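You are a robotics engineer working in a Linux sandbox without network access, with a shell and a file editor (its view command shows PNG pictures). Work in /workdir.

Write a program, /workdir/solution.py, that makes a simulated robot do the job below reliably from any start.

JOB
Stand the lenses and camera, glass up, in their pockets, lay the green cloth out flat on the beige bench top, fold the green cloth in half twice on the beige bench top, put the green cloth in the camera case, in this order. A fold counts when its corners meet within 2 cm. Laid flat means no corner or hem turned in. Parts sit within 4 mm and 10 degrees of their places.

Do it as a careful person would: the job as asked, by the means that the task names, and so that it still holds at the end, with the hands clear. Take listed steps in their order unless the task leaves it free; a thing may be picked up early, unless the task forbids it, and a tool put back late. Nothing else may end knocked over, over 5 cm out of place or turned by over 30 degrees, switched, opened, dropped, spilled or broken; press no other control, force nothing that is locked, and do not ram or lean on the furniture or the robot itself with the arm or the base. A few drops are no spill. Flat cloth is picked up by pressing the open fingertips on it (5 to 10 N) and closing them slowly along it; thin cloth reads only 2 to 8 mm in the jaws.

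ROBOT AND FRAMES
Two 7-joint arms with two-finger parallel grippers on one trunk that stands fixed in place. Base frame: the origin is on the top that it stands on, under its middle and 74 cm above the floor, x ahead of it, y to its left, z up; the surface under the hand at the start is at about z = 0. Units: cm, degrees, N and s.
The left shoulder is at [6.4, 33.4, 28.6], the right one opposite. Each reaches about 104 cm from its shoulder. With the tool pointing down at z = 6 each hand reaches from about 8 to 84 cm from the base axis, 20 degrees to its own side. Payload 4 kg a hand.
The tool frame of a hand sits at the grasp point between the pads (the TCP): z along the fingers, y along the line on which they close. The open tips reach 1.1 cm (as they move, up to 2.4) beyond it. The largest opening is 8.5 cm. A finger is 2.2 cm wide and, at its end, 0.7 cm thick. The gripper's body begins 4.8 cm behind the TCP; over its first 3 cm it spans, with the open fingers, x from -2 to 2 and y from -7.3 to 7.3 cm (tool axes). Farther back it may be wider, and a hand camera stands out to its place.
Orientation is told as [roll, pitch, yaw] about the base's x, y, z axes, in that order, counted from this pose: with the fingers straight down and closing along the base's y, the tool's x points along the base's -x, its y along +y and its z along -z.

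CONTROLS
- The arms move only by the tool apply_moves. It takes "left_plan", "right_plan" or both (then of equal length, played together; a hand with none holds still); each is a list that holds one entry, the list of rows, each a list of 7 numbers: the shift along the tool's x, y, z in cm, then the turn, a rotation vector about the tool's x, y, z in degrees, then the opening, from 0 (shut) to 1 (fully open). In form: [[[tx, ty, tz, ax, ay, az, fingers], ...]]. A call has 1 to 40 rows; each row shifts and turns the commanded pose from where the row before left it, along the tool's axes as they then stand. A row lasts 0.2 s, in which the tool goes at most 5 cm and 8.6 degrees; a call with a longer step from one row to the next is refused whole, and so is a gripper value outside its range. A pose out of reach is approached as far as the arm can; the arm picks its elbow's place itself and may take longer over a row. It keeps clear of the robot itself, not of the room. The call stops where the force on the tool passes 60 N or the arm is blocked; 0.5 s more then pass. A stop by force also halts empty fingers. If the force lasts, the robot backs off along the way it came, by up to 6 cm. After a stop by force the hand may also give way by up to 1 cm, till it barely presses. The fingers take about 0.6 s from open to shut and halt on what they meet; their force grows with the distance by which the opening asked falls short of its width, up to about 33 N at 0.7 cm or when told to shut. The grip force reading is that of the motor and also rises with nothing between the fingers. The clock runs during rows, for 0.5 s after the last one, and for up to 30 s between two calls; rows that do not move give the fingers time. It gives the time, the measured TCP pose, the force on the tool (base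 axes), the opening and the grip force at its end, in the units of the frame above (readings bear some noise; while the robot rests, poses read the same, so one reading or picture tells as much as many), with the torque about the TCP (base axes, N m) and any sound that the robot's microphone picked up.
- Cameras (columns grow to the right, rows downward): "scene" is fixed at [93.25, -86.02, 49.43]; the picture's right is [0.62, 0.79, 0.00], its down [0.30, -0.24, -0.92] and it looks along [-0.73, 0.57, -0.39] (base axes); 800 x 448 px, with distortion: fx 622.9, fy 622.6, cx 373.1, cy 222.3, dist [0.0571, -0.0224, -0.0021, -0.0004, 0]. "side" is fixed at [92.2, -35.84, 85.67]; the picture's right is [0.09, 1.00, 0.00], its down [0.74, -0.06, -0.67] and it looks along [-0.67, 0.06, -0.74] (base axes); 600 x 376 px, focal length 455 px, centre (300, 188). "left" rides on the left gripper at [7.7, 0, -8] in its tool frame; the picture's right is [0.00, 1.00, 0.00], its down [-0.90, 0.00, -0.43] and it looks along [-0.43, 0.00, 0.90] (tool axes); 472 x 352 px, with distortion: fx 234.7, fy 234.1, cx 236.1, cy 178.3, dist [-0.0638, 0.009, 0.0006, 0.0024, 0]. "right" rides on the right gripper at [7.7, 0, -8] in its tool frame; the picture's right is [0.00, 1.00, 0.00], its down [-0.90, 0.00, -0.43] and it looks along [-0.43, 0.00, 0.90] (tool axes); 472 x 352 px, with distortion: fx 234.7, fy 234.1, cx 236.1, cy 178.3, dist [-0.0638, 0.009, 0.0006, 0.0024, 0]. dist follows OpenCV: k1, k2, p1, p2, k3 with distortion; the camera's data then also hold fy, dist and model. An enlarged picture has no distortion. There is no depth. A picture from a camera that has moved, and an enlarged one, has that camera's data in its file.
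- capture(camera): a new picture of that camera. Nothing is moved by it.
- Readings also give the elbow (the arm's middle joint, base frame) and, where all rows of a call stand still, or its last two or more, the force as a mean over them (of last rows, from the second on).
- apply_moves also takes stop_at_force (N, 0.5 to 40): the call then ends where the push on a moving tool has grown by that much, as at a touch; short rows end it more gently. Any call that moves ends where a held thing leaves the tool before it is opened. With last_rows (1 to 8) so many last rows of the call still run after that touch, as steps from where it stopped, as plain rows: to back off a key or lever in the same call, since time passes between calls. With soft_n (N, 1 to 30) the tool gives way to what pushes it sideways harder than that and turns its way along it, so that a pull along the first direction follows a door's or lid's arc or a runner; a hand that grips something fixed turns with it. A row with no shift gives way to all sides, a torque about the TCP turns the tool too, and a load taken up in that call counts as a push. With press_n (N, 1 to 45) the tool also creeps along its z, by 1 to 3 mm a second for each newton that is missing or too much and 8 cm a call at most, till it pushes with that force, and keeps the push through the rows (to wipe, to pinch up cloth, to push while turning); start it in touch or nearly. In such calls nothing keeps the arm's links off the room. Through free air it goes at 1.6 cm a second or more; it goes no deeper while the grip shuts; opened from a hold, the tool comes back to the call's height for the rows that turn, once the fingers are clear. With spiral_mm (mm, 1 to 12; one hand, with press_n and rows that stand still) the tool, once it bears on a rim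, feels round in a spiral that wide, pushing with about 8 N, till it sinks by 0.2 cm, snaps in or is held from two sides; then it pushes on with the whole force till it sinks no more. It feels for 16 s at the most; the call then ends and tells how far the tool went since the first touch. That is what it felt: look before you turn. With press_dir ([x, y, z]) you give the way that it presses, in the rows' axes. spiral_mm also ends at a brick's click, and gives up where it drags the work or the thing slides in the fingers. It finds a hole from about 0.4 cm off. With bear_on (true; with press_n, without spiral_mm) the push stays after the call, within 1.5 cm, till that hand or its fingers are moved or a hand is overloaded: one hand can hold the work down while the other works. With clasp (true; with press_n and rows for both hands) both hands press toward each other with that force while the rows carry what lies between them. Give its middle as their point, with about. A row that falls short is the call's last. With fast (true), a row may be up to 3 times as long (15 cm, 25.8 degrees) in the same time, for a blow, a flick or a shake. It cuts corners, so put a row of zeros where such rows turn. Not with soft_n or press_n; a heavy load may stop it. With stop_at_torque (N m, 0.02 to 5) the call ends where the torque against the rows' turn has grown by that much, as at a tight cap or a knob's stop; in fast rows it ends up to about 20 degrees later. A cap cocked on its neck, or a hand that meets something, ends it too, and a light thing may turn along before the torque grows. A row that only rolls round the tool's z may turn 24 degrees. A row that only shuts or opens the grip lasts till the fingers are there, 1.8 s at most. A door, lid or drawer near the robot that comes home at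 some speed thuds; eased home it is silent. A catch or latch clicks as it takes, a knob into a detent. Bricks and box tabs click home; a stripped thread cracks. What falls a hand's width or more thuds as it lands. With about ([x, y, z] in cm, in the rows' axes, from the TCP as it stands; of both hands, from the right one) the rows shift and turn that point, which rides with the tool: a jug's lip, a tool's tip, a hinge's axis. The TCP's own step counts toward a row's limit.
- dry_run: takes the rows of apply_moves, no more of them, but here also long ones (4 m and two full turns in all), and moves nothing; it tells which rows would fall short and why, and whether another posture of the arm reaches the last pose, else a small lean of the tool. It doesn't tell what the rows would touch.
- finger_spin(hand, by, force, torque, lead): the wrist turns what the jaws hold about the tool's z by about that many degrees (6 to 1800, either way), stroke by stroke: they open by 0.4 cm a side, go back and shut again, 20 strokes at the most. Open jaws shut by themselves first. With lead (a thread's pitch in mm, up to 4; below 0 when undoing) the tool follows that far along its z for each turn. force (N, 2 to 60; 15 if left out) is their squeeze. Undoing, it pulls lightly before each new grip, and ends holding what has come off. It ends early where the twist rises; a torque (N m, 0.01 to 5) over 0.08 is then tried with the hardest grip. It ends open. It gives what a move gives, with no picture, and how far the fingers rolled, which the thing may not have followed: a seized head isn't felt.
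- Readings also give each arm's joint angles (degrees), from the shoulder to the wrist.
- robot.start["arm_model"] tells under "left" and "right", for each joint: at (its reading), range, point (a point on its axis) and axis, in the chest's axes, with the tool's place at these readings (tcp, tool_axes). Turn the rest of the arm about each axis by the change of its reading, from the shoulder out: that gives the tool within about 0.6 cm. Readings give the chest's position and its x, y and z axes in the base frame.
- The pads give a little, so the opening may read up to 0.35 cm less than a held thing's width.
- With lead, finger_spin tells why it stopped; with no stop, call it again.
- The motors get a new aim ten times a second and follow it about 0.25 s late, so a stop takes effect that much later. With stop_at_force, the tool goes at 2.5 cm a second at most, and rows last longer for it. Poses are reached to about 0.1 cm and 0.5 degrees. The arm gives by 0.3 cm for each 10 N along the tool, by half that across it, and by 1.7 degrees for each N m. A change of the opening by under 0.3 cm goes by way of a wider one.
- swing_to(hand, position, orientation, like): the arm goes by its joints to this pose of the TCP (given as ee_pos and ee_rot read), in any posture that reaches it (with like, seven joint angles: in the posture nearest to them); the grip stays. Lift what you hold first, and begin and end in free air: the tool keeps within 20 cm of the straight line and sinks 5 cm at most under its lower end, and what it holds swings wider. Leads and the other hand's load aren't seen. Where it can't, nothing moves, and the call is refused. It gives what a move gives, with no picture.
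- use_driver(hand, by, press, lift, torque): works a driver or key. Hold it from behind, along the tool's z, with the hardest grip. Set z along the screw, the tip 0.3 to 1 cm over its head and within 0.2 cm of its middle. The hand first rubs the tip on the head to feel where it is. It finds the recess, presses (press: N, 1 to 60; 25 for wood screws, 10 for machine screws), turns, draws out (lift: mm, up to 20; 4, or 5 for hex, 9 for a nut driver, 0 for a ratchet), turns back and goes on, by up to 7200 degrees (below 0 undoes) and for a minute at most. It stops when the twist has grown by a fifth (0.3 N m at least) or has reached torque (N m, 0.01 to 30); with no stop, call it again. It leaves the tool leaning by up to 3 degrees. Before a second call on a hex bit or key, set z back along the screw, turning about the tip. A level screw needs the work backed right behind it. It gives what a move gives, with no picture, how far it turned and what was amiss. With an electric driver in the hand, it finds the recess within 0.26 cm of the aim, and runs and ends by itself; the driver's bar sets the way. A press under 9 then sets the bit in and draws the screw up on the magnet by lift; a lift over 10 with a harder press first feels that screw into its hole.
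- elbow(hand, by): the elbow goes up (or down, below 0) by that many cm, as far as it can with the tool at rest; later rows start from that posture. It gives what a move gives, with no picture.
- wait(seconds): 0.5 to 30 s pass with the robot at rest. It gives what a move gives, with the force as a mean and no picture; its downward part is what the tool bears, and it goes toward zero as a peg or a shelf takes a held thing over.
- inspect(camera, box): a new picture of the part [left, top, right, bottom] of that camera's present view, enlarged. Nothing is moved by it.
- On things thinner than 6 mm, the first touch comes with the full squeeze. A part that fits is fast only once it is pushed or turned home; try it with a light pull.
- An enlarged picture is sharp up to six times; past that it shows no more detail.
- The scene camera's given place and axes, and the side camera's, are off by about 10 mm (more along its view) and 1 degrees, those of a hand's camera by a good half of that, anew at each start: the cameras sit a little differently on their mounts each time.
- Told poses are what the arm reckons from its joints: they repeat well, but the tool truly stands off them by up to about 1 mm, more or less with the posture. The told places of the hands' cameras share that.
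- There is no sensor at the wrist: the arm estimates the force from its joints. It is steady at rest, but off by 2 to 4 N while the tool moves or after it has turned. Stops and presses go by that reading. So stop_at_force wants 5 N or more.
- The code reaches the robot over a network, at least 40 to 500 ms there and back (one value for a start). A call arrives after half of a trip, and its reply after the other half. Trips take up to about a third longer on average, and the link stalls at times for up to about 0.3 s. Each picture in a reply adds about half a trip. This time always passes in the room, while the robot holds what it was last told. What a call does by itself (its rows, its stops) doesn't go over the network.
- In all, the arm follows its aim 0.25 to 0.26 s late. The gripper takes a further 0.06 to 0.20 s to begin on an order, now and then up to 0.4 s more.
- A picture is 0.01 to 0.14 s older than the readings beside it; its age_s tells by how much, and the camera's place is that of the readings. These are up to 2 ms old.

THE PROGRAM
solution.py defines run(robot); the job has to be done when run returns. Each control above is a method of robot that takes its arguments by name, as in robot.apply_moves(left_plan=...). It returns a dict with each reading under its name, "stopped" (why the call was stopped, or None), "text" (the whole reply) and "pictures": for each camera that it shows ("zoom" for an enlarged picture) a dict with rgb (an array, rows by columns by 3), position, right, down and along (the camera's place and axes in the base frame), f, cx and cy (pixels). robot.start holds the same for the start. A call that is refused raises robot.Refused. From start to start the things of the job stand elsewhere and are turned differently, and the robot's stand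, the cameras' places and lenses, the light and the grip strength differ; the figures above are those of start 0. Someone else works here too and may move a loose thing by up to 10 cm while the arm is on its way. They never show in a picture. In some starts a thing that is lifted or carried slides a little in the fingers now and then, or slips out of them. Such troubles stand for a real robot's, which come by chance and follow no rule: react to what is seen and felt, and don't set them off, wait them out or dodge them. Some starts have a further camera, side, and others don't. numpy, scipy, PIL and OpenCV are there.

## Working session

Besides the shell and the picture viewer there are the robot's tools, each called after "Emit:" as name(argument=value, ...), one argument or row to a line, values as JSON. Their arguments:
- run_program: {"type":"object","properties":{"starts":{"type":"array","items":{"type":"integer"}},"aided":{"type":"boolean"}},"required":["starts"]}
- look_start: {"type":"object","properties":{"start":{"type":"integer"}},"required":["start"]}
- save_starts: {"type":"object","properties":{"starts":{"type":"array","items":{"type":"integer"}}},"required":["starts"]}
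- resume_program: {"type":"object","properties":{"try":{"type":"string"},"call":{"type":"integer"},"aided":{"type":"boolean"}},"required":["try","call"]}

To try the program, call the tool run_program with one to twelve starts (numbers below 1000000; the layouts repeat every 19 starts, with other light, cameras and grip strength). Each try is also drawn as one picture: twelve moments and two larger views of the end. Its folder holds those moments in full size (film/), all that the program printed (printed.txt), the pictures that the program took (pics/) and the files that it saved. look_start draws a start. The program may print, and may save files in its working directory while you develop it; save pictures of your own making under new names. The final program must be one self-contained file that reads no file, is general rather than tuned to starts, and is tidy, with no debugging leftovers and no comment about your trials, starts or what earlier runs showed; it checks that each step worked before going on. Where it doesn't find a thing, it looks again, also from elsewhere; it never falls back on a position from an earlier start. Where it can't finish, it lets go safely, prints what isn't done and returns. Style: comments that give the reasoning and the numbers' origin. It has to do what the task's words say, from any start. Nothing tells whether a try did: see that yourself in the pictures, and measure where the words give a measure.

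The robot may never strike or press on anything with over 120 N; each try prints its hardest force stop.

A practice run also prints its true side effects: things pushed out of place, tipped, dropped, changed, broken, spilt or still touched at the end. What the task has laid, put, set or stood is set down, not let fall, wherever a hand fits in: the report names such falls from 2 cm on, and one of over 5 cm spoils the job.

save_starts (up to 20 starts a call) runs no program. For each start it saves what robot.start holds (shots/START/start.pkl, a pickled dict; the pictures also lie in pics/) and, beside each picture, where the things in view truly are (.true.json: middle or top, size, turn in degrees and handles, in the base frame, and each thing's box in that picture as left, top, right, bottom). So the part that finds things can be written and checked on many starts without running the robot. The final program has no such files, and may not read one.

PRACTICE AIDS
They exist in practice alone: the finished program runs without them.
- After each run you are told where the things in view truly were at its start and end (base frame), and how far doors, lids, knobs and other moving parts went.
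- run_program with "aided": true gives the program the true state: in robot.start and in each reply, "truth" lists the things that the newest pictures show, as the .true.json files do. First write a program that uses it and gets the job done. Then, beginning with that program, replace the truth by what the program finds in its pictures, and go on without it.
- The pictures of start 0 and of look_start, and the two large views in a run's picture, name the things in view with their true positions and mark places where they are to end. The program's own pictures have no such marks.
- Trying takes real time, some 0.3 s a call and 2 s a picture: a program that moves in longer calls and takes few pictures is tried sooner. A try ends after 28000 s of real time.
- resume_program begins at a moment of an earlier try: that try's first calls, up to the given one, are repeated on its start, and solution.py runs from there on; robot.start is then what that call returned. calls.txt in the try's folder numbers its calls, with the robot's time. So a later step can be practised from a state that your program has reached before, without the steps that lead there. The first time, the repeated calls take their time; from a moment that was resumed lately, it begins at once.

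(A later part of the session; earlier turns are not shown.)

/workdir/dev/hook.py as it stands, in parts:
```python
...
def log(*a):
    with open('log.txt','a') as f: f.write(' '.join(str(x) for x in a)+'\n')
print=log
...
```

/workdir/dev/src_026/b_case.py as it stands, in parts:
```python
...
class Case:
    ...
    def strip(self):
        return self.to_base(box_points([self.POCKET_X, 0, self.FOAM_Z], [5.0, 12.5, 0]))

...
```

View /workdir/dev/m.png

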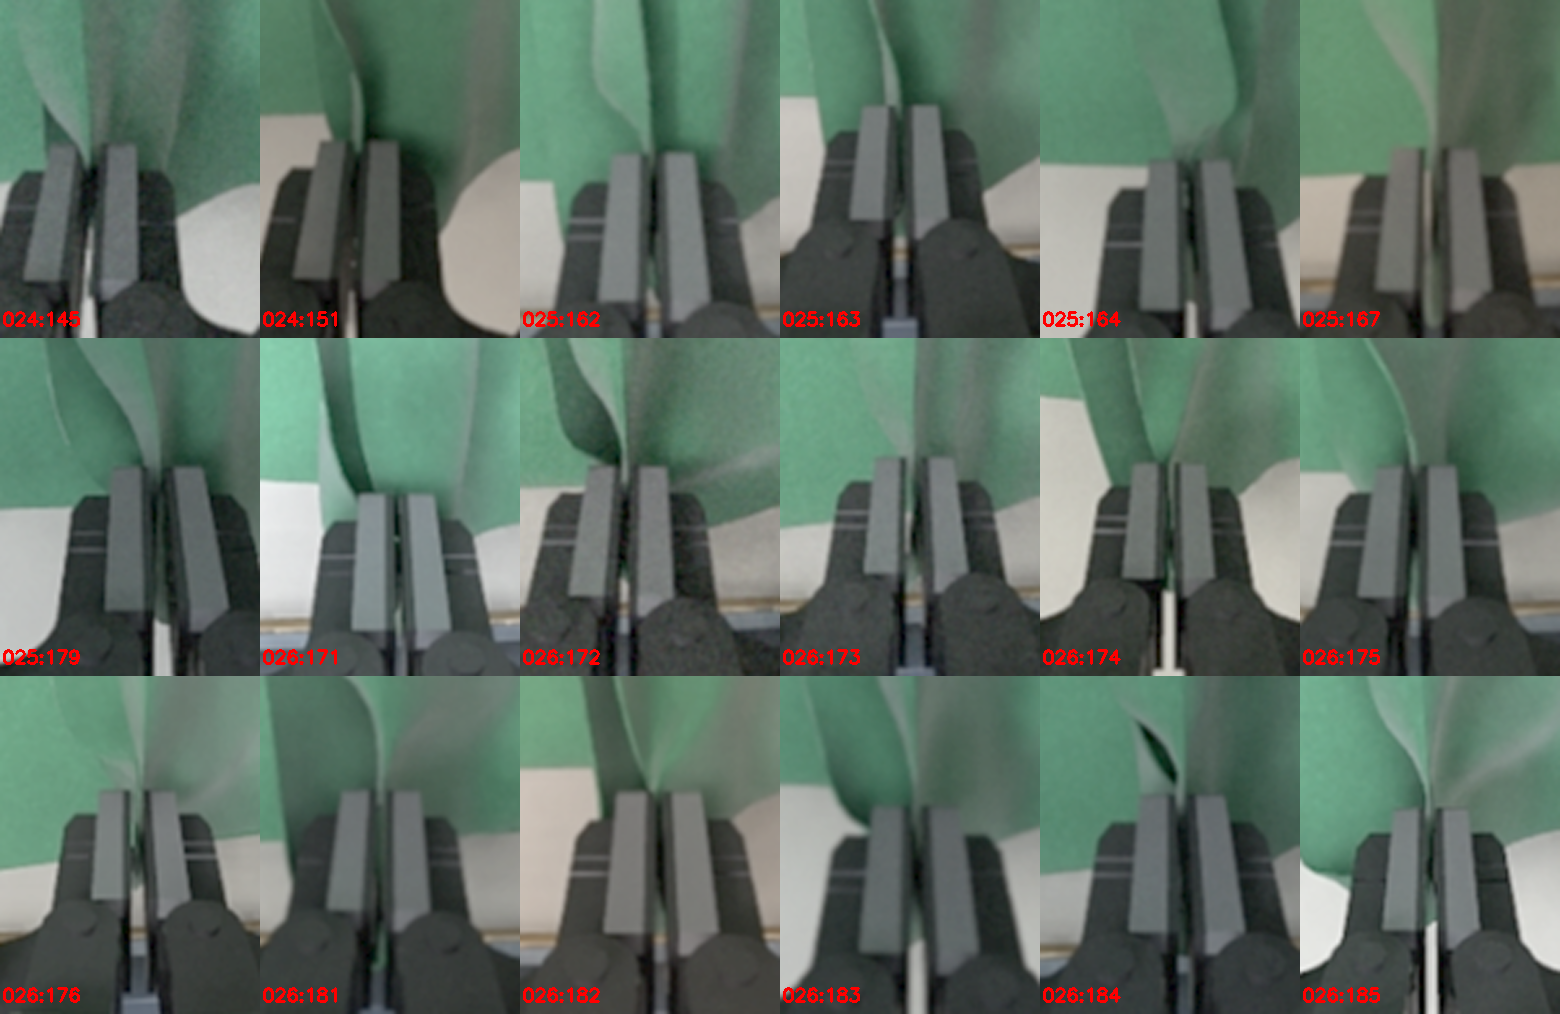

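```bash
cd /workdir/dev && cat > u39.py <<'E'
# true corners at each survey
import sys,glob,re,numpy as np
run=sys.argv[1]
for s in sys.argv[2:]:
    print('==',s)
    for l in open(f'/workdir/runs/{run}_start{s}/log.txt'):
        if l.startswith('CLOTH'): k=np.array(eval(l[6:l.index(']]')+2]))
        if l.startswith('pinch'): print('      ',l.strip()[:60])
        if l.startswith('SURVEY'):
            w=l.split(); c=np.array(eval(l[l.index('[['):]))
            r=[np.argmin(np.hypot(*(c-p[:2]).T)) for p in k]
            print(w[1][:4],w[3],w[5],' | '.join('%s d%.1f,%.1f z%.1f'%(['NL','NR','FR','FL'][j],*(p[:2]-c[j]),p[2]) for j,p in zip(r,k)) if w[1]!='heap' else k.tolist())
E
python3 u39.py 026 171 173 175 176 181 182 174 185
```

```text
== 171
heap 0 22.1 [[22.1, -74.5, 0.1], [17.9, -68.2, 0.1], [40.0, -69.1, 0.1], [25.5, -75.7, 0.1]]
       pinch right 0.2 25.8 [ 40.75 -64.39   0.91]
       pinch left 0.0 21.0 [ 48.4  -38.68   0.99]
       pinch left 0.16 25.9 [ 48.49 -38.65   0.77]
shak 1 49.2 NL d0.5,-0.8 z0.4 | NR d0.0,0.6 z1.0 | FR d0.0,0.1 z0.2 | FL d-0.3,-0.6 z0.1
       pinch left 0.2 25.5 [ 35.42 -26.39   0.74]
       pinch right 0.2 25.8 [ 34.31 -57.37   0.95]
halv 2 0.5 FL d-0.7,0.0 z0.1 | FR d0.0,0.3 z0.1 | FR d0.3,0.1 z0.4 | FL d-0.7,-0.1 z0.1
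       pinch left 0.16 25.9 [ 49.21 -27.3    0.99]
quar 0 1.4 FR d-0.8,0.8 z0.7 | FR d-0.5,0.2 z0.8 | FR d-0.1,0.0 z0.1 | FR d-0.7,1.1 z0.7
       pinch right 0.16 3.5 [ 45.79 -29.25   1.24]
       pinch left 0.2 25.5 [ 36.61 -29.64   0.6 ]
shak 0 36.4 FL d1.2,-7.8 z-1.3 | NL d5.0,1.5 z1.7 | FL d-4.2,-2.8 z1.6 | FR d0.1,1.7 z-12.2
       pinch right 0.0 21.5 [ 28.28 -28.53   1.26]
       pinch right 0.0 20.6 [ 28.89 -28.82   1.33]
       pinch right 0.0 21.2 [ 29.48 -29.16   1.24]
       pinch right 0.16 25.4 [ 30.22 -29.39   1.53]
       pinch left 0.2 25.8 [ 48.36 -39.35   0.58]
shak 0 49.9 NR d0.1,0.5 z0.1 | FR d-0.4,0.8 z1.1 | FL d0.0,-0.1 z0.3 | NL d1.7,-3.7 z1.0
== 173
heap 0 21.0 [[24.4, -80.4, 0.1], [15.1, -78.6, 0.1], [33.2, -68.0, 0.1], [28.7, -79.7, 0.2]]
       pinch right 0.16 20.3 [ 33.01 -62.25   1.06]
       pinch left 0.21 19.7 [ 45.78 -46.27   1.38]
shak 0 49.1 NL d0.9,-2.0 z1.3 | NR d-0.3,0.7 z0.9 | FR d0.0,-0.1 z0.2 | FL d0.2,-0.1 z0.1
       pinch left 0.21 19.7 [ 53.16 -29.13   1.11]
       pinch right 0.16 19.9 [ 51.88 -56.03   0.86]
lay_ 0 48.9 FL d-0.1,-0.8 z0.1 | FR d0.2,0.3 z0.1 | NR d0.9,-0.3 z0.1 | NL d0.9,-0.4 z1.8
       pinch left 0.21 19.0 [ 52.58 -27.69   0.94]
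       pinch right 0.16 19.7 [ 52.77 -54.6    0.89]
lay_ 1 49.5 NL d1.3,-0.5 z1.4 | NR d1.5,1.2 z1.3 | FR d-0.1,-0.2 z0.7 | FL d0.2,-0.1 z0.1
       pinch left 0.21 19.5 [ 36.86 -25.49   0.8 ]
       pinch right 0.21 19.5 [ 38.95 -56.01   0.97]
halv 2 1.2 FL d-0.3,-0.1 z0.1 | FR d0.1,0.6 z0.1 | FR d0.0,0.2 z1.2 | FL d-0.6,-0.5 z0.8
       pinch left 0.0 15.0 [ 49.77 -27.59   0.91]
       pinch left 0.29 19.6 [ 49.1  -28.15   1.  ]
quar 0 1.6 FR d-0.6,0.6 z0.9 | FR d-0.6,1.6 z1.1 | FR d-0.1,0.8 z0.1 | FR d-0.8,0.4 z1.5
       pinch right 0.21 19.6 [ 50.07 -30.34   1.08]
       pinch left 0.21 19.7 [ 41.32 -27.62   0.65]
shak 0 49.5 FL d-0.5,-0.3 z0.8 | NL d1.3,-4.2 z1.1 | NR d0.1,0.5 z0.5 | FR d-0.2,0.1 z0.1
       pinch left 0.0 16.8 [ 52.02 -32.43   0.96]
       pinch right 0.16 19.7 [ 48.32 -59.68   0.71]
       pinch left 0.16 17.8 [ 51.27 -32.23   1.22]
lay_ 0 49.5 NL d-0.1,0.0 z0.1 | FL d0.0,-0.6 z0.1 | FR d0.0,0.2 z0.1 | NR d1.0,0.9 z1.9
== 175
heap 0 18.4 [[26.2, -82.3, 0.1], [17.0, -76.5, 0.1], [33.8, -69.0, 0.1], [29.9, -76.2, 0.2]]
       pinch right 0.2 36.6 [ 34.68 -62.99   0.94]
       pinch left 0.0 30.2 [ 47.26 -40.11   0.88]
       pinch left 0.16 36.8 [ 47.24 -40.02   0.91]
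shak 0 46.9 NL d-0.5,-1.7 z1.0 | NR d1.3,1.2 z0.8 | FR d0.2,0.1 z0.5 | FL d0.4,-1.3 z1.3
       pinch left 0.2 4.9 [ 51.37 -23.53   0.66]
       pinch right 0.0 29.5 [ 53.55 -51.49   0.99]
       pinch right 0.0 29.7 [ 52.69 -51.46   0.96]
       pinch right 0.2 36.3 [ 52.06 -51.64   0.98]
lay_ 1 49.0 FL d-0.2,-0.2 z0.6 | FR d-0.2,0.5 z0.1 | NR d0.7,0.1 z1.1 | NL d1.6,-0.8 z1.9
       pinch left 0.2 36.7 [ 37.   -26.68   0.7 ]
       pinch right 0.2 36.6 [ 37.27 -57.25   0.92]
halv 2 1.4 FL d-0.5,0.1 z0.9 | FR d1.2,1.2 z0.2 | FR d0.0,0.4 z0.1 | FL d-0.2,-0.1 z0.1
       pinch left 0.2 36.7 [ 49.8  -27.78   0.75]
quar 0 2.0 FR d-0.8,1.3 z2.0 | FR d-1.9,0.9 z0.9 | FR d-0.5,1.0 z0.5 | FR d-1.4,2.2 z0.3
       pinch right 0.16 36.3 [ 43.76 -29.45   1.19]
       pinch left 0.16 36.8 [ 40.51 -34.76   0.8 ]
shak 0 25.9 NR d7.1,1.9 z0.1 | FL d-4.5,6.7 z0.9 | NL d8.4,-10.0 z0.3 | FL d0.0,2.0 z1.4
       pinch right 0.23 36.2 [ 39.85 -41.42   1.22]
shak 0 9.8 FL d0.6,-3.3 z2.2 | FL d-7.9,1.4 z0.9 | FL d0.6,0.4 z0.1 | FL d-5.6,0.0 z1.6
== 176
heap 0 17.7 [[21.3, -86.5, 0.1], [12.6, -82.6, 1.3], [27.6, -73.3, 0.3], [23.7, -85.7, 0.1]]
       pinch right 0.16 41.0 [ 26.59 -68.2    1.08]
       pinch left 0.06 41.0 [ 50.88 -37.39   0.86]
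       pinch left 0.16 40.6 [ 51.   -37.38   0.82]
shak 0 46.1 NL d0.2,-2.1 z0.2 | FL d0.2,-1.1 z0.4 | FR d-0.1,-0.1 z0.1 | NR d0.0,0.1 z0.4
turn 0 48.4 NR d2.5,0.3 z0.1 | NL d0.2,0.0 z0.2 | FL d0.1,-0.1 z0.1 | FR d-0.2,-0.1 z0.4
       pinch left 0.0 30.9 [ 48.97 -33.07   0.64]
       pinch right 0.06 40.8 [ 51.03 -60.19   0.77]
       pinch left 0.0 25.5 [ 48.11 -33.     0.6 ]
       pinch right 0.06 40.4 [ 50.15 -60.2    0.94]
       pinch left 0.19 40.0 [ 47.61 -33.09   0.69]
       pinch right 0.19 40.9 [ 49.63 -60.28   0.82]
lay_ 0 47.7 FR d-0.2,0.2 z0.2 | FL d-0.3,-0.1 z0.1 | NL d2.7,-0.3 z1.3 | NR d0.6,2.2 z1.9
       pinch left 0.0 32.5 [ 52.64 -31.38   0.98]
       pinch right 0.16 40.8 [ 50.26 -58.57   0.91]
       pinch left 0.0 27.6 [ 51.98 -31.24   1.01]
       pinch left 0.19 40.3 [ 51.25 -31.09   0.77]
lay_ 1 50.2 NR d-0.1,-0.2 z0.7 | NL d0.6,-0.1 z0.9 | FL d-0.1,-0.2 z0.1 | FR d-0.9,0.9 z2.0
       pinch left 0.19 40.9 [ 37.55 -25.43   0.53]
       pinch right 0.19 41.1 [ 39.29 -56.17   0.94]
halv 2 2.5 FR d0.0,0.2 z0.1 | FL d-0.6,-0.3 z0.1 | FL d-0.2,-0.1 z0.1 | FR d1.0,1.4 z2.0
       pinch left 0.06 40.3 [ 49.32 -27.26   0.91]
       pinch left 0.29 40.9 [ 48.65 -27.69   0.95]
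quar 3 1.1 FR d-0.1,0.9 z0.7 | FR d-0.9,0.3 z0.6 | FR d-0.3,0.4 z0.8 | FR d-0.8,0.3 z0.1
pack 4 2.4 NL d0.6,-1.7 z2.9 | NL d1.5,-0.7 z2.5 | NL d1.1,-0.9 z2.8 | NL d2.2,-2.4 z1.3
== 181
heap 0 20.0 [[23.6, -84.9, 0.1], [15.5, -78.7, 0.1], [34.7, -73.0, 0.1], [26.4, -82.2, 0.2]]
       pinch right 0.16 23.5 [ 35.85 -68.94   1.06]
       pinch left 0.0 14.2 [ 50.09 -43.24   1.04]
       pinch left 0.88 21.9 [ 50.02 -43.21   1.  ]
shak 0 47.2 NL d2.2,-2.8 z0.5 | NR d1.3,2.5 z2.4 | FR d0.2,0.0 z0.1 | FL d0.0,-0.1 z0.1
       pinch left 0.0 19.4 [ 48.06 -29.56   0.66]
       pinch right 0.0 19.3 [ 48.59 -56.91   0.96]
       pinch left 0.0 19.7 [ 47.24 -29.7    0.68]
       pinch right 0.0 19.5 [ 47.77 -56.85   1.13]
       pinch left 0.2 24.0 [ 46.64 -29.57   0.65]
       pinch right 0.2 14.8 [ 47.22 -56.91   1.12]
lay_ 1 49.6 FL d0.4,-0.4 z1.2 | FR d0.2,0.2 z0.3 | NR d0.5,0.3 z1.4 | NL d0.8,-0.3 z0.6
       pinch left 0.16 23.2 [ 36.46 -25.47   0.69]
       pinch right 0.2 24.1 [ 37.39 -56.23   1.04]
halv 2 3.0 FL d-0.8,-1.2 z1.4 | FR d0.4,0.0 z0.4 | FR d0.1,0.2 z0.1 | FL d-1.6,1.4 z0.1
       pinch left 0.2 23.6 [ 49.54 -26.1    1.  ]
quar 0 11.5 FR d8.5,5.8 z-0.9 | FR d2.3,-0.6 z0.1 | FR d3.5,1.6 z0.9 | FR d8.6,8.9 z-1.3
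       pinch right 0.16 23.7 [ 47.32 -24.86   1.44]
       pinch left 0.16 24.2 [ 39.75 -33.59   0.7 ]
shak 0 45.7 FR d-0.9,0.0 z0.2 | NR d1.3,1.4 z0.2 | NL d2.3,-4.6 z2.3 | NR d0.0,-0.1 z0.5
== 182
heap 0 19.0 [[26.6, -82.1, 0.1], [17.3, -76.5, 0.1], [34.3, -68.1, 0.1], [28.7, -77.9, 1.4]]
       pinch right 0.15 17.9 [ 35.02 -63.13   0.97]
shak 0 21.7 FL d0.1,0.1 z1.1 | NL d0.8,-6.0 z0.1 | NL d-3.8,-2.9 z4.0 | FR d-2.6,7.4 z2.0
       pinch right 0.19 41.7 [ 42.46 -45.54   0.97]
       pinch left 0.15 42.1 [ 50.02 -42.46   0.63]
shak 0 47.7 FR d-1.3,-0.1 z0.6 | NR d0.0,0.1 z0.7 | NL d0.6,-3.4 z1.9 | NR d1.7,-2.9 z0.5
       pinch right 0.08 41.9 [ 44.1  -54.44   1.04]
       pinch right 0.15 42.2 [ 44.05 -54.45   0.93]
       pinch left 0.11 31.4 [ 44.5  -29.55   0.76]
       pinch left 0.11 41.7 [ 44.4  -29.6    0.68]
       pinch left 0.15 42.0 [ 37.83 -32.5    0.6 ]
shak 0 43.8 FR d0.0,-0.1 z0.6 | FL d-0.3,-4.0 z0.8 | NL d3.6,-2.4 z2.4 | NR d0.0,0.4 z0.1
turn 0 43.6 FL d0.0,0.0 z0.6 | NL d3.9,-0.9 z0.9 | NR d2.3,3.3 z2.2 | FR d-0.2,-0.1 z0.1
       pinch left 0.15 38.1 [ 50.13 -36.05   0.96]
       pinch right 0.15 41.8 [ 46.82 -62.96   0.84]
lay_ 1 50.0 NL d0.0,-0.2 z0.1 | FL d-0.2,-0.2 z0.3 | FR d0.0,0.4 z0.9 | NR d1.2,1.2 z2.1
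       pinch left 0.19 42.0 [ 39.   -28.04   0.5 ]
       pinch right 0.19 40.2 [ 37.5  -58.38   0.88]
halv 2 1.3 FL d0.2,0.0 z0.1 | FL d-0.3,-0.2 z0.5 | FR d0.4,0.7 z1.4 | FR d0.3,0.6 z0.1
       pinch left 0.15 40.5 [ 49.85 -26.8    0.81]
quar 0 15.3 FR d4.5,12.6 z-6.3 | FR d5.2,12.6 z-6.0 | FR d-0.1,0.0 z0.1 | FR d-0.4,0.6 z1.6
== 174
heap 0 17.9 [[19.7, -47.1, 0.1], [14.1, -37.3, 0.2], [32.0, -37.2, 0.1], [25.2, -44.0, 0.1]]
       pinch right 0.19 40.6 [ 33.8  -31.23   1.1 ]
       pinch left 0.07 41.2 [ 47.2  -33.2    0.68]
       pinch left 0.17 40.4 [ 47.11 -33.22   0.63]
shak 1 49.4 NL d1.4,-0.4 z1.8 | NR d0.0,0.6 z0.1 | FR d-0.1,0.3 z0.6 | FL d0.5,-0.1 z0.1
       pinch left 0.19 40.8 [ 34.54 -18.42   0.65]
       pinch right 0.19 40.6 [ 34.95 -49.3    1.07]
halv 2 0.8 FL d0.0,0.0 z0.1 | FR d-0.1,0.4 z0.5 | FR d0.4,0.5 z0.6 | FL d0.0,-0.2 z0.9
       pinch left 0.07 40.8 [ 49.69 -19.65   0.86]
       pinch left 0.17 40.8 [ 49.4  -20.18   1.51]
quar 3 0.3 FR d-0.3,0.5 z0.2 | FR d-0.1,0.4 z0.1 | FR d-0.2,0.3 z0.1 | FR d-0.2,0.2 z0.3
pack 4 0.7 NL d1.0,-0.6 z1.5 | NL d0.5,-0.7 z1.4 | NL d0.7,-0.6 z1.4 | NL d1.0,-0.3 z1.6
== 185
heap 0 21.1 [[22.8, -47.0, 0.1], [13.5, -44.0, 0.1], [30.1, -31.0, 0.1], [26.9, -45.6, 0.2]]
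       pinch right 0.16 40.3 [ 26.26 -26.89   1.4 ]
       pinch left 0.16 40.3 [ 46.18 -38.04   0.7 ]
shak 1 49.8 NL d0.6,-2.0 z1.6 | NR d0.3,0.1 z0.3 | FR d0.1,0.0 z0.2 | FL d0.1,0.0 z0.1
       pinch left 0.2 39.9 [ 36.69 -18.64   0.63]
       pinch right 0.2 39.7 [ 37.72 -49.21   1.  ]
halv 2 0.5 FL d-0.5,-0.1 z0.1 | FR d-0.1,0.4 z0.2 | FR d0.1,0.1 z0.3 | FL d-0.3,-0.2 z0.6
       pinch left 0.16 39.7 [ 49.6  -20.32   0.89]
quar 3 1.3 FR d-0.7,0.5 z0.2 | FR d0.0,1.1 z0.1 | FR d-0.8,0.1 z0.1 | FR d0.1,0.4 z0.4
pack 4 1.0 NL d0.9,-0.5 z1.5 | NL d0.5,-1.3 z1.4 | NL d1.1,-0.5 z1.4 | NL d0.6,-0.5 z1.7
```

```bash
cd /workdir && sed -n 1,260p src/a_rig.py
```

```text
import collections
import contextlib
import functools
import itertools

import cv2
import numpy as np
from scipy import ndimage
from scipy.spatial.transform import Rotation

HANDS = ("left", "right")
SIDE = {"left": 1.0, "right": -1.0}
OTHER = {"left": "right", "right": "left"}
UP = np.array([0.0, 0.0, 1.0])
DOWN = np.diag([-1.0, 1.0, -1.0])  # the tool's axes at roll = pitch = yaw = 0


class Trouble(Exception):
    """A step did not work; whoever catches it looks again and retries."""


def attempt(step, times=2):
    """Runs a step, and again if it meets trouble. Tells whether it got through."""
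    for _ in range(times):
        try:
            step()
            return True
        except Trouble as trouble:
            print(f"Trouble: {trouble}.")
    return False


# ---------------------------------------------------------------- geometry

def unit(v):
    v = np.asarray(v, float)
    return v / np.maximum(np.linalg.norm(v, axis=-1, keepdims=True), 1e-9)


def length(v):
    return np.linalg.norm(v, axis=-1)


def at_height(p, z):
    return np.array([p[0], p[1], z], float)


def heading(degrees):
    return np.array([np.cos(np.radians(degrees)), np.sin(np.radians(degrees)), 0.0])


def bearing(v):
    return float(np.degrees(np.arctan2(v[1], v[0])))


def wrap(degrees):
    return (degrees + 180.0) % 360.0 - 180.0


def turn(axis, degrees):
    return cv2.Rodrigues(unit(axis) * np.radians(degrees))[0]


def turn_between(a, b):
    """Rotation vector (degrees, in a's axes) that takes the axes a to the axes b."""
    return Rotation.from_matrix(a.T @ b).as_rotvec(degrees=True)


def tool_axes(yaw, lean=0.0, toward=0.0):
    """Fingers down at that yaw, then leant so that they point toward a bearing."""
    return turn(heading(toward - 90), lean) @ turn(UP, yaw) @ DOWN


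def lean_and_yaw(axes):
    """Undoes tool_axes: the lean as a rotation vector, and the yaw, in degrees."""
    lean = unit(np.cross(-UP, axes[:, 2])) * np.degrees(np.arccos(np.clip(-axes[2, 2], -1, 1)))
    return lean, bearing(-(turn(lean, -length(lean)) @ axes)[:, 0])


# ---------------------------------------------------------------- the arms

# From arm_model: shoulder to elbow, elbow to wrist, wrist to TCP.
UPPER_ARM, FOREARM, WRIST = 42.1, 31.4, 30.95


def shoulder(hand):
    return np.array([6.0, 33.0 * SIDE[hand], 28.6])


def posture(hand, p, axes):
    """Joint angles for a tool pose with the elbow straight up, or None if out of reach."""
    d = p - WRIST * axes[:, 2] - shoulder(hand)
    cos_elbow = (d @ d - UPPER_ARM ** 2 - FOREARM ** 2) / (2 * UPPER_ARM * FOREARM)
    if abs(cos_elbow) > 1:
        return None
    elbow = np.arccos(cos_elbow)
    swing = np.arctan2(d[1], d[0])
    lift = np.arctan2(np.hypot(d[0], d[1]), d[2]) - np.arctan2(
        FOREARM * np.sin(elbow), UPPER_ARM + FOREARM * cos_elbow)
    ca, sa, cb, sb = np.cos(swing), np.sin(swing), np.cos(lift + elbow), np.sin(lift + elbow)
    m = np.array([[ca * cb, sa * cb, -sb], [-sa, ca, 0], [ca * sb, sa * sb, cb]]) @ axes
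    s = SIDE[hand]
    return np.degrees([-s * swing, lift, 0.0, elbow, s * np.arctan2(m[1, 2], m[0, 2]),
                       np.arccos(np.clip(m[2, 2], -1, 1)), s * np.arctan2(-m[2, 1], m[2, 0])])


def easy_yaw(hand, p):
    """The yaw that leaves the last joint in the middle of its range."""
    return bearing(np.asarray(p, float) - shoulder(hand)) + 180.0


def strain(hand, p, axes, bent_back=False):
    """Under 1 the pose is comfortable. Beyond, a joint nears its end, and the arm answers
    that by throwing its elbow out, as far as the walls behind and beside the bench. The wrist is
    bent_back if the tool got there by tipping outward in the arm's own plane."""
    q = posture(hand, p, axes)
    if q is None:
        return 9.0
    if bent_back:
        q[4:] = 0, 61, 0  # as good as mid-range
    # Two arms' radii and the camera on the wrist want 19 cm from the other arm's column.
    gap = min(length((at - shoulder(OTHER[hand]))[:2]) for at in (p - WRIST * axes[:, 2],
                                                                  p - WRIST / 2 * axes[:, 2]))
    return max(abs(q[0]) / 95, (45 - q[1]) / 50, abs(q[3] - 80) / 58, abs(q[4]) / 110,
               abs(q[5] - 61) / 49, abs(q[6]) / 122, 1 + (19 - gap) / 20)


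def unwound(hand, p, axes):
    """lean_and_yaw, with the yaw counted on from the one that is easiest on the last joint."""
    lean, yaw = lean_and_yaw(axes)
    middle = easy_yaw(hand, p - WRIST * axes[:, 2])
    return lean, middle + wrap(yaw - middle)


def between(hand, start, end, shares):
    """Poses on the straight way between two, turning the way round the last joint allows."""
    leans, yaws = zip(unwound(hand, *start[:2]), unwound(hand, *end[:2]))
    poses = []
    for share in shares:
        lean = leans[0] + share * (leans[1] - leans[0])
        yaw = yaws[0] + share * (yaws[1] - yaws[0])
        poses.append((start[0] + share * (end[0] - start[0]),
                      turn(lean, length(lean)) @ turn(UP, yaw) @ DOWN))
    return poses


def tip_reach(opening):
    """How far the tips stand beyond the TCP: they swing on 5.7 cm links, from 1.1 to 2.4 cm."""
    return np.sqrt(5.7 ** 2 - (opening / 2 - 0.55) ** 2) - 3.27


def easy_pose(hand, tip, wanted, toward=None):
    """The pose with the shut fingertips at tip, leant from the wanted axes as little as
    comfortable reach allows: toward that bearing or back, else in the arm's own plane."""
    if toward is None:
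        toward = bearing(tip - shoulder(hand))
    best = None
    for lean in np.arange(-55, 56, 2.5):
        axes = turn(heading(toward - 90), lean) @ wanted
        p = tip - tip_reach(0) * axes[:, 2]
        cost = max(strain(hand, p, axes), 0.92) + abs(lean) / 400
        if best is None or cost < best[0]:
            best = cost, p, axes
    return best[1:]


@functools.lru_cache(None)
def hand_skin(opening):
    """Points on the pads, the fingers' backs and the balls of hand_balls, in the tool's axes."""
    middles, radii = hand_balls(np.zeros(3), np.eye(3), opening)
    spokes = unit(np.array(list(np.ndindex(3, 3, 3))) - 1)
    fingers = [(x * wide, s * (opening / 2 + out), tip_reach(opening) - back - more)
               for wide, out, back in ((1.1, 0, 0), (1.1, 0.75, 0), (0.8, 1.5, 0.8))
               for x in (-1, 0, 1) for s in (-1, 1) for more in (0, 1.5, 3)]
    return np.vstack([fingers, *(middles[:, None] + radii[:, None, None] * spokes)])


def hand_balls(p, axes, opening):
    """Middles and radii of balls that cover the hand behind its pads: links, knuckles, camera,
    the two boxes on the wrist, the body and the wrist joint."""
    balls = np.array([ball for s in (-1, 1) for ball in (
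        (0, s * (opening / 2 + 1.3), tip_reach(opening) - 5.4, 1.9), (0, s * 5.2, -7.0, 2.1),
        (6.5, s * 3.0, -15.0, 2.3))] + [
        (8.2, 0, -9.3, 2.3), (-4.8, 0, -11.0, 2.2), (0, 0, -10.0, 4.0), (0, 0, -16.0, 4.3),
        (0, 0, -23.0, 4.5), (0, 0, -WRIST, 6.0)])
    return p + balls[:, :3] @ axes.T, balls[:, 3]


def arm_balls(hand, p, axes, opening):
    """hand_balls and more of them along the arm. The robot keeps its links' axes 11 cm apart."""
    middles, radii = hand_balls(p, axes, opening)
    q = posture(hand, p, axes)
    if q is None:
        return middles, radii
    elbow = shoulder(hand) + UPPER_ARM * turn(heading(90 - SIDE[hand] * q[0]), q[1]) @ UP
    links = np.vstack([np.linspace(shoulder(hand), elbow, 10), np.linspace(elbow, middles[-1], 7)])
    return np.vstack([middles, links]), np.r_[radii, np.full(len(links), 5.5)]


def clearance(balls, others):
    return (length(balls[0][:, None] - others[0]) - balls[1][:, None] - others[1]).min()


# ---------------------------------------------------------------- pictures

# A hand camera's place, and its right, down and along as columns, in the tool's axes.
CAMERA_PLACE = np.array([7.7, 0.0, -8.0])
CAMERA_AXES = turn([0, 1, 0], -25.45) @ turn(UP, 90)


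class View:
    """A hand camera's picture. mount is that camera's error (shift in cm, turn in degrees, both
    in its own axes); all its views share the array, so calibrating corrects the older ones too."""

    def __init__(self, picture, mount, tool, opening):
        self.tool, self.opening = tool, opening
        self.rgb = np.ascontiguousarray(picture["rgb"])
        # For ratios of brightness; the 12 drowns the grain in the dark.
        self.smooth = cv2.GaussianBlur(self.rgb.astype(np.float32), (0, 0), 0.7) + 12
        self.mount = mount
        # Counted from the told pose of the tool, so that its error cancels when the tool goes there.
        self.told_eye = tool[0] + tool[1] @ CAMERA_PLACE
        self.told_axes = tool[1] @ CAMERA_AXES
        self.focal = np.array([picture["f"], picture.get("fy", picture["f"])], float)
        self.centre = np.array([picture["cx"], picture["cy"]]) - 0.5  # to count from a pixel's middle
        self.dist = np.array(picture.get("dist", np.zeros(5)), float)
        self.size = np.array(self.rgb.shape[1::-1])

    @property
    def eye(self):
        return self.told_eye + self.told_axes @ self.mount[:3]

    @property
    def axes(self):
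        return self.told_axes @ turn(self.mount[3:], length(self.mount[3:]))

    def pixels(self, points):
        local = (np.asarray(points, float) - self.eye) @ self.axes
        xy = local[..., :2] / np.maximum(local[..., 2:], 1e-3)
        if self.dist.any():
            k1, k2, p1, p2, _ = self.dist
            x, y = xy[..., 0], xy[..., 1]
            r = np.minimum(x * x + y * y, 2.5)  # the polynomial folds back outside the picture
            gain = 1 + k1 * r + k2 * r * r
            xy = np.stack([x * gain + 2 * p1 * x * y + p2 * (r + 2 * x * x),
                           y * gain + 2 * p2 * x * y + p1 * (r + 2 * y * y)], axis=-1)
        return xy * self.focal + self.centre

    def rays(self, pixels):
        xy = (np.asarray(pixels, float).reshape(-1, 1, 2) - self.centre) / self.focal
        xy = cv2.undistortPoints(xy, np.eye(3), self.dist).reshape(-1, 2)
        return unit(np.c_[xy, np.ones(len(xy))] @ self.axes.T)

    def on_plane(self, pixels, z):
        rays = self.rays(pixels)
        return self.eye + rays * ((z - self.eye[2]) / rays[:, 2:])

    def inside(self, pixels):
        return np.all((pixels >= 0) & (pixels <= self.size - 1), axis=-1)
```

```bash
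cd /workdir && sed -n 260,436p src/a_rig.py; cat src/d_clothsee.py
```

```text
    def bench_colour(self):
        """The colour of the pale things in the picture, mostly bench; it tells the colour cast."""
        total = self.smooth.sum(axis=2)
        pale = (np.ptp(self.smooth, axis=2) < 0.085 * total) & (total > np.percentile(total, 60))
        return np.median(self.smooth[pale], axis=0) if pale.sum() > 500 else np.full(3, total.mean() / 2.5)

    def cover(self, bodies):
        """A mask of the pixels that these convex bodies, each given by points, cover."""
        mask = np.zeros(self.rgb.shape[:2], np.uint8)
        for points in bodies:
            hull = cv2.convexHull(np.clip(self.pixels(points), -2e4, 2e4).round().astype(np.int32))
            cv2.fillConvexPoly(mask, hull, 1)
        return mask

    def fingers(self):
        """A mask of the hand's own pads and links, with 0.1 cm to spare."""
        p, axes = self.tool
        gap, tip = self.opening / 2, tip_reach(self.opening) - 0.28  # as the pads show in pictures
        return self.cover(p + box_points(middle, half) @ axes.T for s in (-1, 1) for middle, half in (
            ((0, s * (gap + 0.4), tip - 1.9), (1.2, 0.5, 2.0)),
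            ((0, s * (gap + 1.1), tip - 2.6), (0.9, 0.6, 2.2)),
            ((0, s * (gap + 1.6), tip - 6.2), (2.0, 1.8, 2.4))))

    def pad_outline(self):
        """Points and tangents on the three edges of each pad that stand against the background."""
        p, axes = self.tool
        gap, tip = self.opening / 2, tip_reach(self.opening) - 0.28
        edges = np.array([[(1.1, gap + 0.55, tip), (1.1, gap + 0.15, tip)],
                          [(0.55, gap - 0.04, tip), (-0.65, gap - 0.04, tip)],
                          [(-1.1, gap + 0.03, tip - 0.9), (-1.1, gap + 0.03, tip - 3.0)]])
        points = [np.linspace(a, b, 10) for s in (-1, 1) for a, b in edges * (1, s, 1)]
        tangents = [-s * unit(b - a) for s in (-1, 1) for a, b in edges * (1, s, 1)]
        return p + np.vstack(points) @ axes.T, np.repeat(tangents, 10, axis=0) @ axes.T


# ---------------------------------------------------------------- the robot

FULL_OPENING = 8.5
ROW_SECONDS = 0.2


class Rig:
    """Moves in the base frame and pictures, on top of the robot's own calls."""

    def __init__(self, robot):
        self.robot = robot
        self.state = dict(robot.start)
        self.opening = {hand: min(self.width(hand), FULL_OPENING) for hand in HANDS}
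        self.mount = {hand: np.zeros(6) for hand in HANDS}
        self.first_view = {hand: View(robot.start["pictures"][hand], self.mount[hand],
                                      self.pose(hand), self.width(hand)) for hand in HANDS}

    def call(self, name, **arguments):
        try:
            reply = getattr(self.robot, name)(**arguments)
        except self.robot.Refused as refusal:
            raise Trouble(f"{name} was refused: {refusal}") from None
        self.state.update(reply)
        return reply

    def pose(self, hand):
        told = Rotation.from_euler("xyz", self.state[hand + "_ee_rot"], degrees=True)
        return np.array(self.state[hand + "_ee_pos"], float), told.as_matrix() @ DOWN

    def width(self, hand):
        return float(self.state[hand + "_width"])

    def squeeze(self, hand):
        return float(self.state[hand + "_gripper_force"])

    def force(self, hand):
        return np.array(self.state[hand + "_force"], float)

    def move(self, paths, speed=20.0, rest=0, **options):
        """Takes each hand named in paths through its list of (position, axes) or (position, axes,
        opening in cm), the hands in step, at up to speed cm/s. Tells why it stopped, or None."""
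        now = {hand: (*self.pose(hand), self.opening[hand]) for hand in paths}
        rows = {hand: [] for hand in paths}
        for goals in zip(*paths.values()):
            goals = {hand: (*goal, now[hand][2])[:3] for hand, goal in zip(paths, goals)}
            count = 1
            for hand, goal in goals.items():
                way = between(hand, now[hand], goal, np.linspace(0, 1, 5))
                degrees = 4 * max(length(turn_between(a[1], b[1])) for a, b in zip(way, way[1:]))
                count = max(count, degrees / 8.0,  # a row may turn 8.6 degrees
                            length(goal[0] - now[hand][0]) / (speed * ROW_SECONDS),
                            abs(goal[2] - now[hand][2]) / (speed * ROW_SECONDS))
            count = int(np.ceil(count))
            shares = np.arange(1, count + 1) / count
            for hand, goal in goals.items():
                p, axes, opening = now[hand]
                for share, (next_p, next_axes) in zip(shares, between(hand, now[hand], goal, shares)):
                    fingers = np.clip((opening + share * (goal[2] - opening)) / FULL_OPENING, 0, 1)
                    row = [*(axes.T @ (next_p - p)), *turn_between(axes, next_axes), fingers]
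                    rows[hand].append([float(value) for value in row])
                    p, axes = next_p, next_axes
                now[hand] = goal
        for hand in paths:
            rows[hand] += [[0.0] * 6 + rows[hand][-1][6:]] * rest
            self.opening[hand] = now[hand][2]
        for first in range(0, len(rows[hand]), 40):
            plans = {hand + "_plan": [rows[hand][first:first + 40]] for hand in paths}
            stopped = self.call("apply_moves", **plans, **options)["stopped"]
            if stopped:
                return stopped
        return None

    def glide(self, paths, **options):
        """A move on which nothing should be met or lost."""
        stopped = self.move(paths, **options)
        if stopped:
            raise Trouble(stopped)
        for hand, path in paths.items():  # the robot holds an arm back from the other without a word
            p, axes = self.pose(hand)
            if length(p - path[-1][0]) > 1.0 or length(turn_between(axes, path[-1][1])) > 5:
                raise Trouble(f"the {hand} hand fell short of its aim")

    def swing(self, hand, p, axes):
        angles = Rotation.from_matrix(axes @ DOWN).as_euler("xyz", degrees=True)
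        self.call("swing_to", hand=hand, position=p.tolist(), orientation=angles.tolist(),
                  like=posture(hand, p, axes).tolist())

    def raise_elbow(self, hand):
        """Rows let the elbow drift sideways, toward the walls; this puts it back on top."""
        p, axes = self.pose(hand)
        q = posture(hand, p, axes)
        if q is None:
            return
        # Each time the elbow passes over the shoulder, the first and third joints wind up against
        # each other, till one is at its end. An empty hand in free air unwinds them.
        if abs(self.state[hand + "_joint angles"][2]) > 70 and self.opening[hand] == FULL_OPENING and p[2] > 19:
            attempt(lambda: self.swing(hand, p, axes), 1)
        sag = shoulder(hand)[2] + UPPER_ARM * np.cos(np.radians(q[1])) - self.state[hand + "_elbow"][2]
        if sag > 1.0:
            self.call("elbow", hand=hand, by=float(sag + 1.0))

    def look(self, hand, points=None):
        """A picture from that hand: the whole, or enlarged on these points."""
        p, axes = self.pose(hand)
        if points is None:
            picture = self.call("capture", camera=hand)["pictures"][hand]
        else:
            # The camera rides on the tool, so its first picture tells where a point of the
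            # tool's frame shows.
            first = self.first_view[hand]
            pixels = first.pixels((np.asarray(points) - p) @ axes @ first.tool[1].T + first.tool[0])
            half = np.clip((np.ptp(pixels, axis=0) / first.size).max(), 1 / 6, 1) * first.size / 2
            middle = np.clip((pixels.min(axis=0) + pixels.max(axis=0)) / 2, half, first.size - half)
            box = [int(round(v)) for v in (*(middle - half), *(middle + half))]
            picture = self.call("inspect", camera=hand, box=box)["pictures"]["zoom"]
        return View(picture, self.mount[hand], (p, axes), self.width(hand))


def viewpoint(hand, target, distance, slant=0.0, toward=0.0, twist=0.0):
    """A comfortable tool pose whose camera sees target from that distance, as nearly as may be
    along a line slanted toward a bearing and with the last joint twisted that far."""
    best = None
    wanted = tool_axes(0, slant, toward)[:, 2]
    outward = heading(bearing(target - shoulder(hand)))
    for give in np.linspace(-0.9, 0.9, 13):
        sight = unit(wanted + give * outward)
        for less in (1.0, 0.7, 0.4, 0.0):
            axes = tool_axes(easy_yaw(hand, target - (distance + 20) * sight) + less * twist,
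                             np.degrees(np.arccos(-sight[2])), bearing(sight))
            # The part of the picture above the fingers has its middle 18 degrees off the tool's z.
            axes = axes @ turn([0, 1, 0], 18)
            p = target - distance * sight - axes @ CAMERA_PLACE
            cost = 20 * max(strain(hand, p, axes) - 0.95, 0) + abs(give) + 0.5 * (1 - less)
            if best is None or cost < best[0]:
                best = cost, p, axes
    return best[1:]


def box_points(middle, half):
    signs = np.array([[x, y, z] for x in (-1, 1) for y in (-1, 1) for z in (-1, 1)])
    return np.asarray(middle) + signs * half


# ---------------------------------------------------------------- seeing the cloth

def greenness(view):
    """About 0 on bench, case and robot, 0.2 to 0.4 on the cloth; shadows don't change it."""
    red, green, blue = np.moveaxis((view.smooth - 6) / (view.bench_colour() - 6), 2, 0)
    return np.minimum((green - red) / (green + red), 3 * (green - blue) / (green + blue) + 0.08)


OUTLINE_STEP = 0.2
Tip = collections.namedtuple("Tip", "place inward angle")


def cloth_rim(view):
    """The pixels round the largest green patch, or None."""
    green = cv2.resize(greenness(view), None, fx=2, fy=2)
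    mask = cv2.morphologyEx((green > 0.075).astype(np.uint8), cv2.MORPH_OPEN, np.ones((3, 3)))
    mask = cv2.morphologyEx(mask, cv2.MORPH_CLOSE, np.ones((5, 5)))  # the sheen on a crease is grey
    count, labels = cv2.connectedComponents(mask)
    sure = np.bincount(labels[green > 0.18], minlength=count)
    sure[0] = 0
    if sure.max() < 600:
        return None
    rims, _ = cv2.findContours((labels == sure.argmax()).astype(np.uint8), cv2.RETR_EXTERNAL,
                               cv2.CHAIN_APPROX_NONE)
    return max(rims, key=len)[:, 0] / 2 - 0.25


def top_face(view):
    """The pixels of the largest green patch that no hem crosses; in a close picture each is a dark line."""
    light = np.log(cv2.GaussianBlur(view.smooth[..., 1], (0, 0), 1.0))
    steps = cv2.dilate(cv2.morphologyEx(light, cv2.MORPH_GRADIENT, np.ones((7, 7))), np.ones((5, 5)))
    labels, _ = ndimage.label((steps < 0.12) & (greenness(view) > 0.075))
    return np.argwhere(labels == 1 + np.bincount(labels.ravel(), minlength=2)[1:].argmax())[:, ::-1]


class Outline:
    """The outline of the lying cloth, anticlockwise, in the base frame."""

    def __init__(self, view, rim, z=0.15):
        self.view = view
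        self.cut_off = bool(rim.min() < 1 or np.any(rim > view.size - 2))
        points = ndimage.gaussian_filter1d(view.on_plane(rim, z), 1.2, axis=0, mode="wrap")
        moments = cv2.moments(points[:, :2].astype(np.float32))
        self.area = moments["m00"]
        self.middle = np.array([moments["m10"] / self.area, moments["m01"] / self.area, 0])
        if cv2.contourArea(points[:, :2].astype(np.float32), oriented=True) < 0:
            points = points[::-1]
        run = np.r_[0, np.cumsum(length(np.diff(points, axis=0)))]
        even = np.arange(0, run[-1], OUTLINE_STEP)
        self.points = np.c_[np.interp(even, run, points[:, 0]), np.interp(even, run, points[:, 1]),
                            np.zeros(len(even))]
        _, self.extents, slant = cv2.minAreaRect(self.points[:, :2].astype(np.float32))
        self.slant = (slant + 68) % 90 - 68

    def angles(self, arm):
        """The inner angle at each point between the chords of that length, and its bisector."""
        steps = int(arm / OUTLINE_STEP)
        ahead, back = (np.roll(self.points, k, axis=0) - self.points for k in (-steps, steps))
        first = np.degrees(np.arctan2(ahead[:, 1], ahead[:, 0]))
        angle = (np.degrees(np.arctan2(back[:, 1], back[:, 0])) - first) % 360
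        return angle, first + angle / 2

    def tips(self, bluntest=140):
        """The points that stick out."""
        wide, inward = self.angles(4.0)
        angle = (wide + self.angles(1.2)[0]) / 2
        least = ndimage.minimum_filter1d(angle, int(4.0 / OUTLINE_STEP), mode="wrap")
        return [Tip(self.points[k], inward[k], angle[k])
                for k in np.flatnonzero((angle == least) & (angle < bluntest))]

    def beside(self, place, along=0.0):
        """The point that lies so far along the outline from the one nearest to a place."""
        k = (length(self.points - place).argmin() + round(along / OUTLINE_STEP)) % len(self.points)
        angle, inward = self.angles(2.0)
        return Tip(self.points[k], inward[k], angle[k])

    def shift_in(self, view, spot):
        """How far a closer view has the outline round a spot shifted: by the arms' errors, a few
        mm. Raises Trouble if it shows something else there."""
        grid = plane_grid(spot[:2] - 8, spot[:2] + 8, 0.1, 0.15)
        pixels = view.pixels(grid)
        usable = view.inside(pixels) & (sample(cv2.dilate(view.fingers(), np.ones((9, 9))), pixels) == 0)
        green = sample(greenness(view), pixels) > 0.075
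        before = np.zeros(np.add(green.shape, 20), np.uint8)
        cv2.fillPoly(before, [np.round(160 * (self.points - grid[0, 0] + 1)[:, 1::-1]).astype(np.int32)], 1, shift=4)
        wrong = 0.01 * cv2.matchTemplate(before.astype(np.float32), green.astype(np.float32), cv2.TM_SQDIFF,
                                         mask=usable.astype(np.float32))  # in cm2
        shifts = -plane_grid((-1, -1), (1.05, 1.05), 0.1, 0)
        best = np.unravel_index((wrong + 1.5 * length(shifts)).argmin(), wrong.shape)
        trace("shift_in", shifts[best], wrong[best], 0.01 * usable.sum())
        if wrong[best] > 0.002 * usable.sum():
            raise Trouble("the cloth isn't where it was")
        return shifts[best]

    def farthest(self, way, around=None):
        """The middle of the last 0.8 cm that stick out toward a bearing: of the whole outline, or within
        5 cm of a place. That is 0.4 cm inside a single corner, and between two that nearly meet."""
        away = 0 if around is None else np.maximum(length(self.points - around) - 5, 0)
        far = self.points @ heading(way) - 10 * away
        return self.points[(far > far.max() - 0.8) & (length(self.points - self.points[far.argmax()]) < 4)].mean(axis=0)

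    def corner(self, tip, skip=2.5):
        """The corner in which the two hems at a tip would meet, leaving out their last skip cm."""
        k = length(self.points - tip).argmin()
        stretch = np.arange(skip / OUTLINE_STEP, (skip + 6.5) / OUTLINE_STEP).astype(int)
        hems = [self.points[(k + way * stretch) % len(self.points)] for way in (1, -1)]
        ways = [unit(np.polyfit(stretch, hem, 1)[0]) for hem in hems]
        normals = np.cross(ways, UP)
        place = np.linalg.lstsq(normals, (normals * np.mean(hems, axis=1)).sum(axis=1), rcond=None)[0]
        return Tip(place, bearing(sum(ways)), (bearing(ways[1]) - bearing(ways[0])) % 360)

    def corners(self):
        """The four corners of a cloth that lies about square to the bench: near left, near right,
        far right, far left. Also gives how far the cloth stays from each, which is more than a few
        mm if the corner is turned in."""
        corners = np.array([self.corner(self.farthest(self.slant + diagonal)).place for diagonal in (135, 225, 315, 45)])
        return corners, length(corners[:, None] - self.points).min(axis=1)

    def waviness(self, corners):
        """How far the outline strays from the straight lines between these corners."""
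        polygon = corners[:, :2].astype(np.float32)
        return max(abs(cv2.pointPolygonTest(polygon, (x, y), True)) for x, y, _ in self.points[::3])


def front_edge(view, y):
    """The x at which the pale bench ends and the darker floor shows, or None."""
    grid = plane_grid((45, y - 25), (75, y + 25), 0.2, 0)
    pixels = view.pixels(grid)
    blue = np.log(sample(view.smooth, pixels)[..., 2])
    usable = view.inside(pixels) & (sample(ndimage.maximum_filter(greenness(view), 5), pixels) < 0.075)
    usable = usable[:-6] & usable[6:]
    drop = ((blue[:-6] - blue[6:]) * usable).sum(axis=1) / np.maximum(usable.sum(axis=1), 120)
    return grid[drop.argmax() + 3, 0, 0] if drop.max() > 0.2 else None
```

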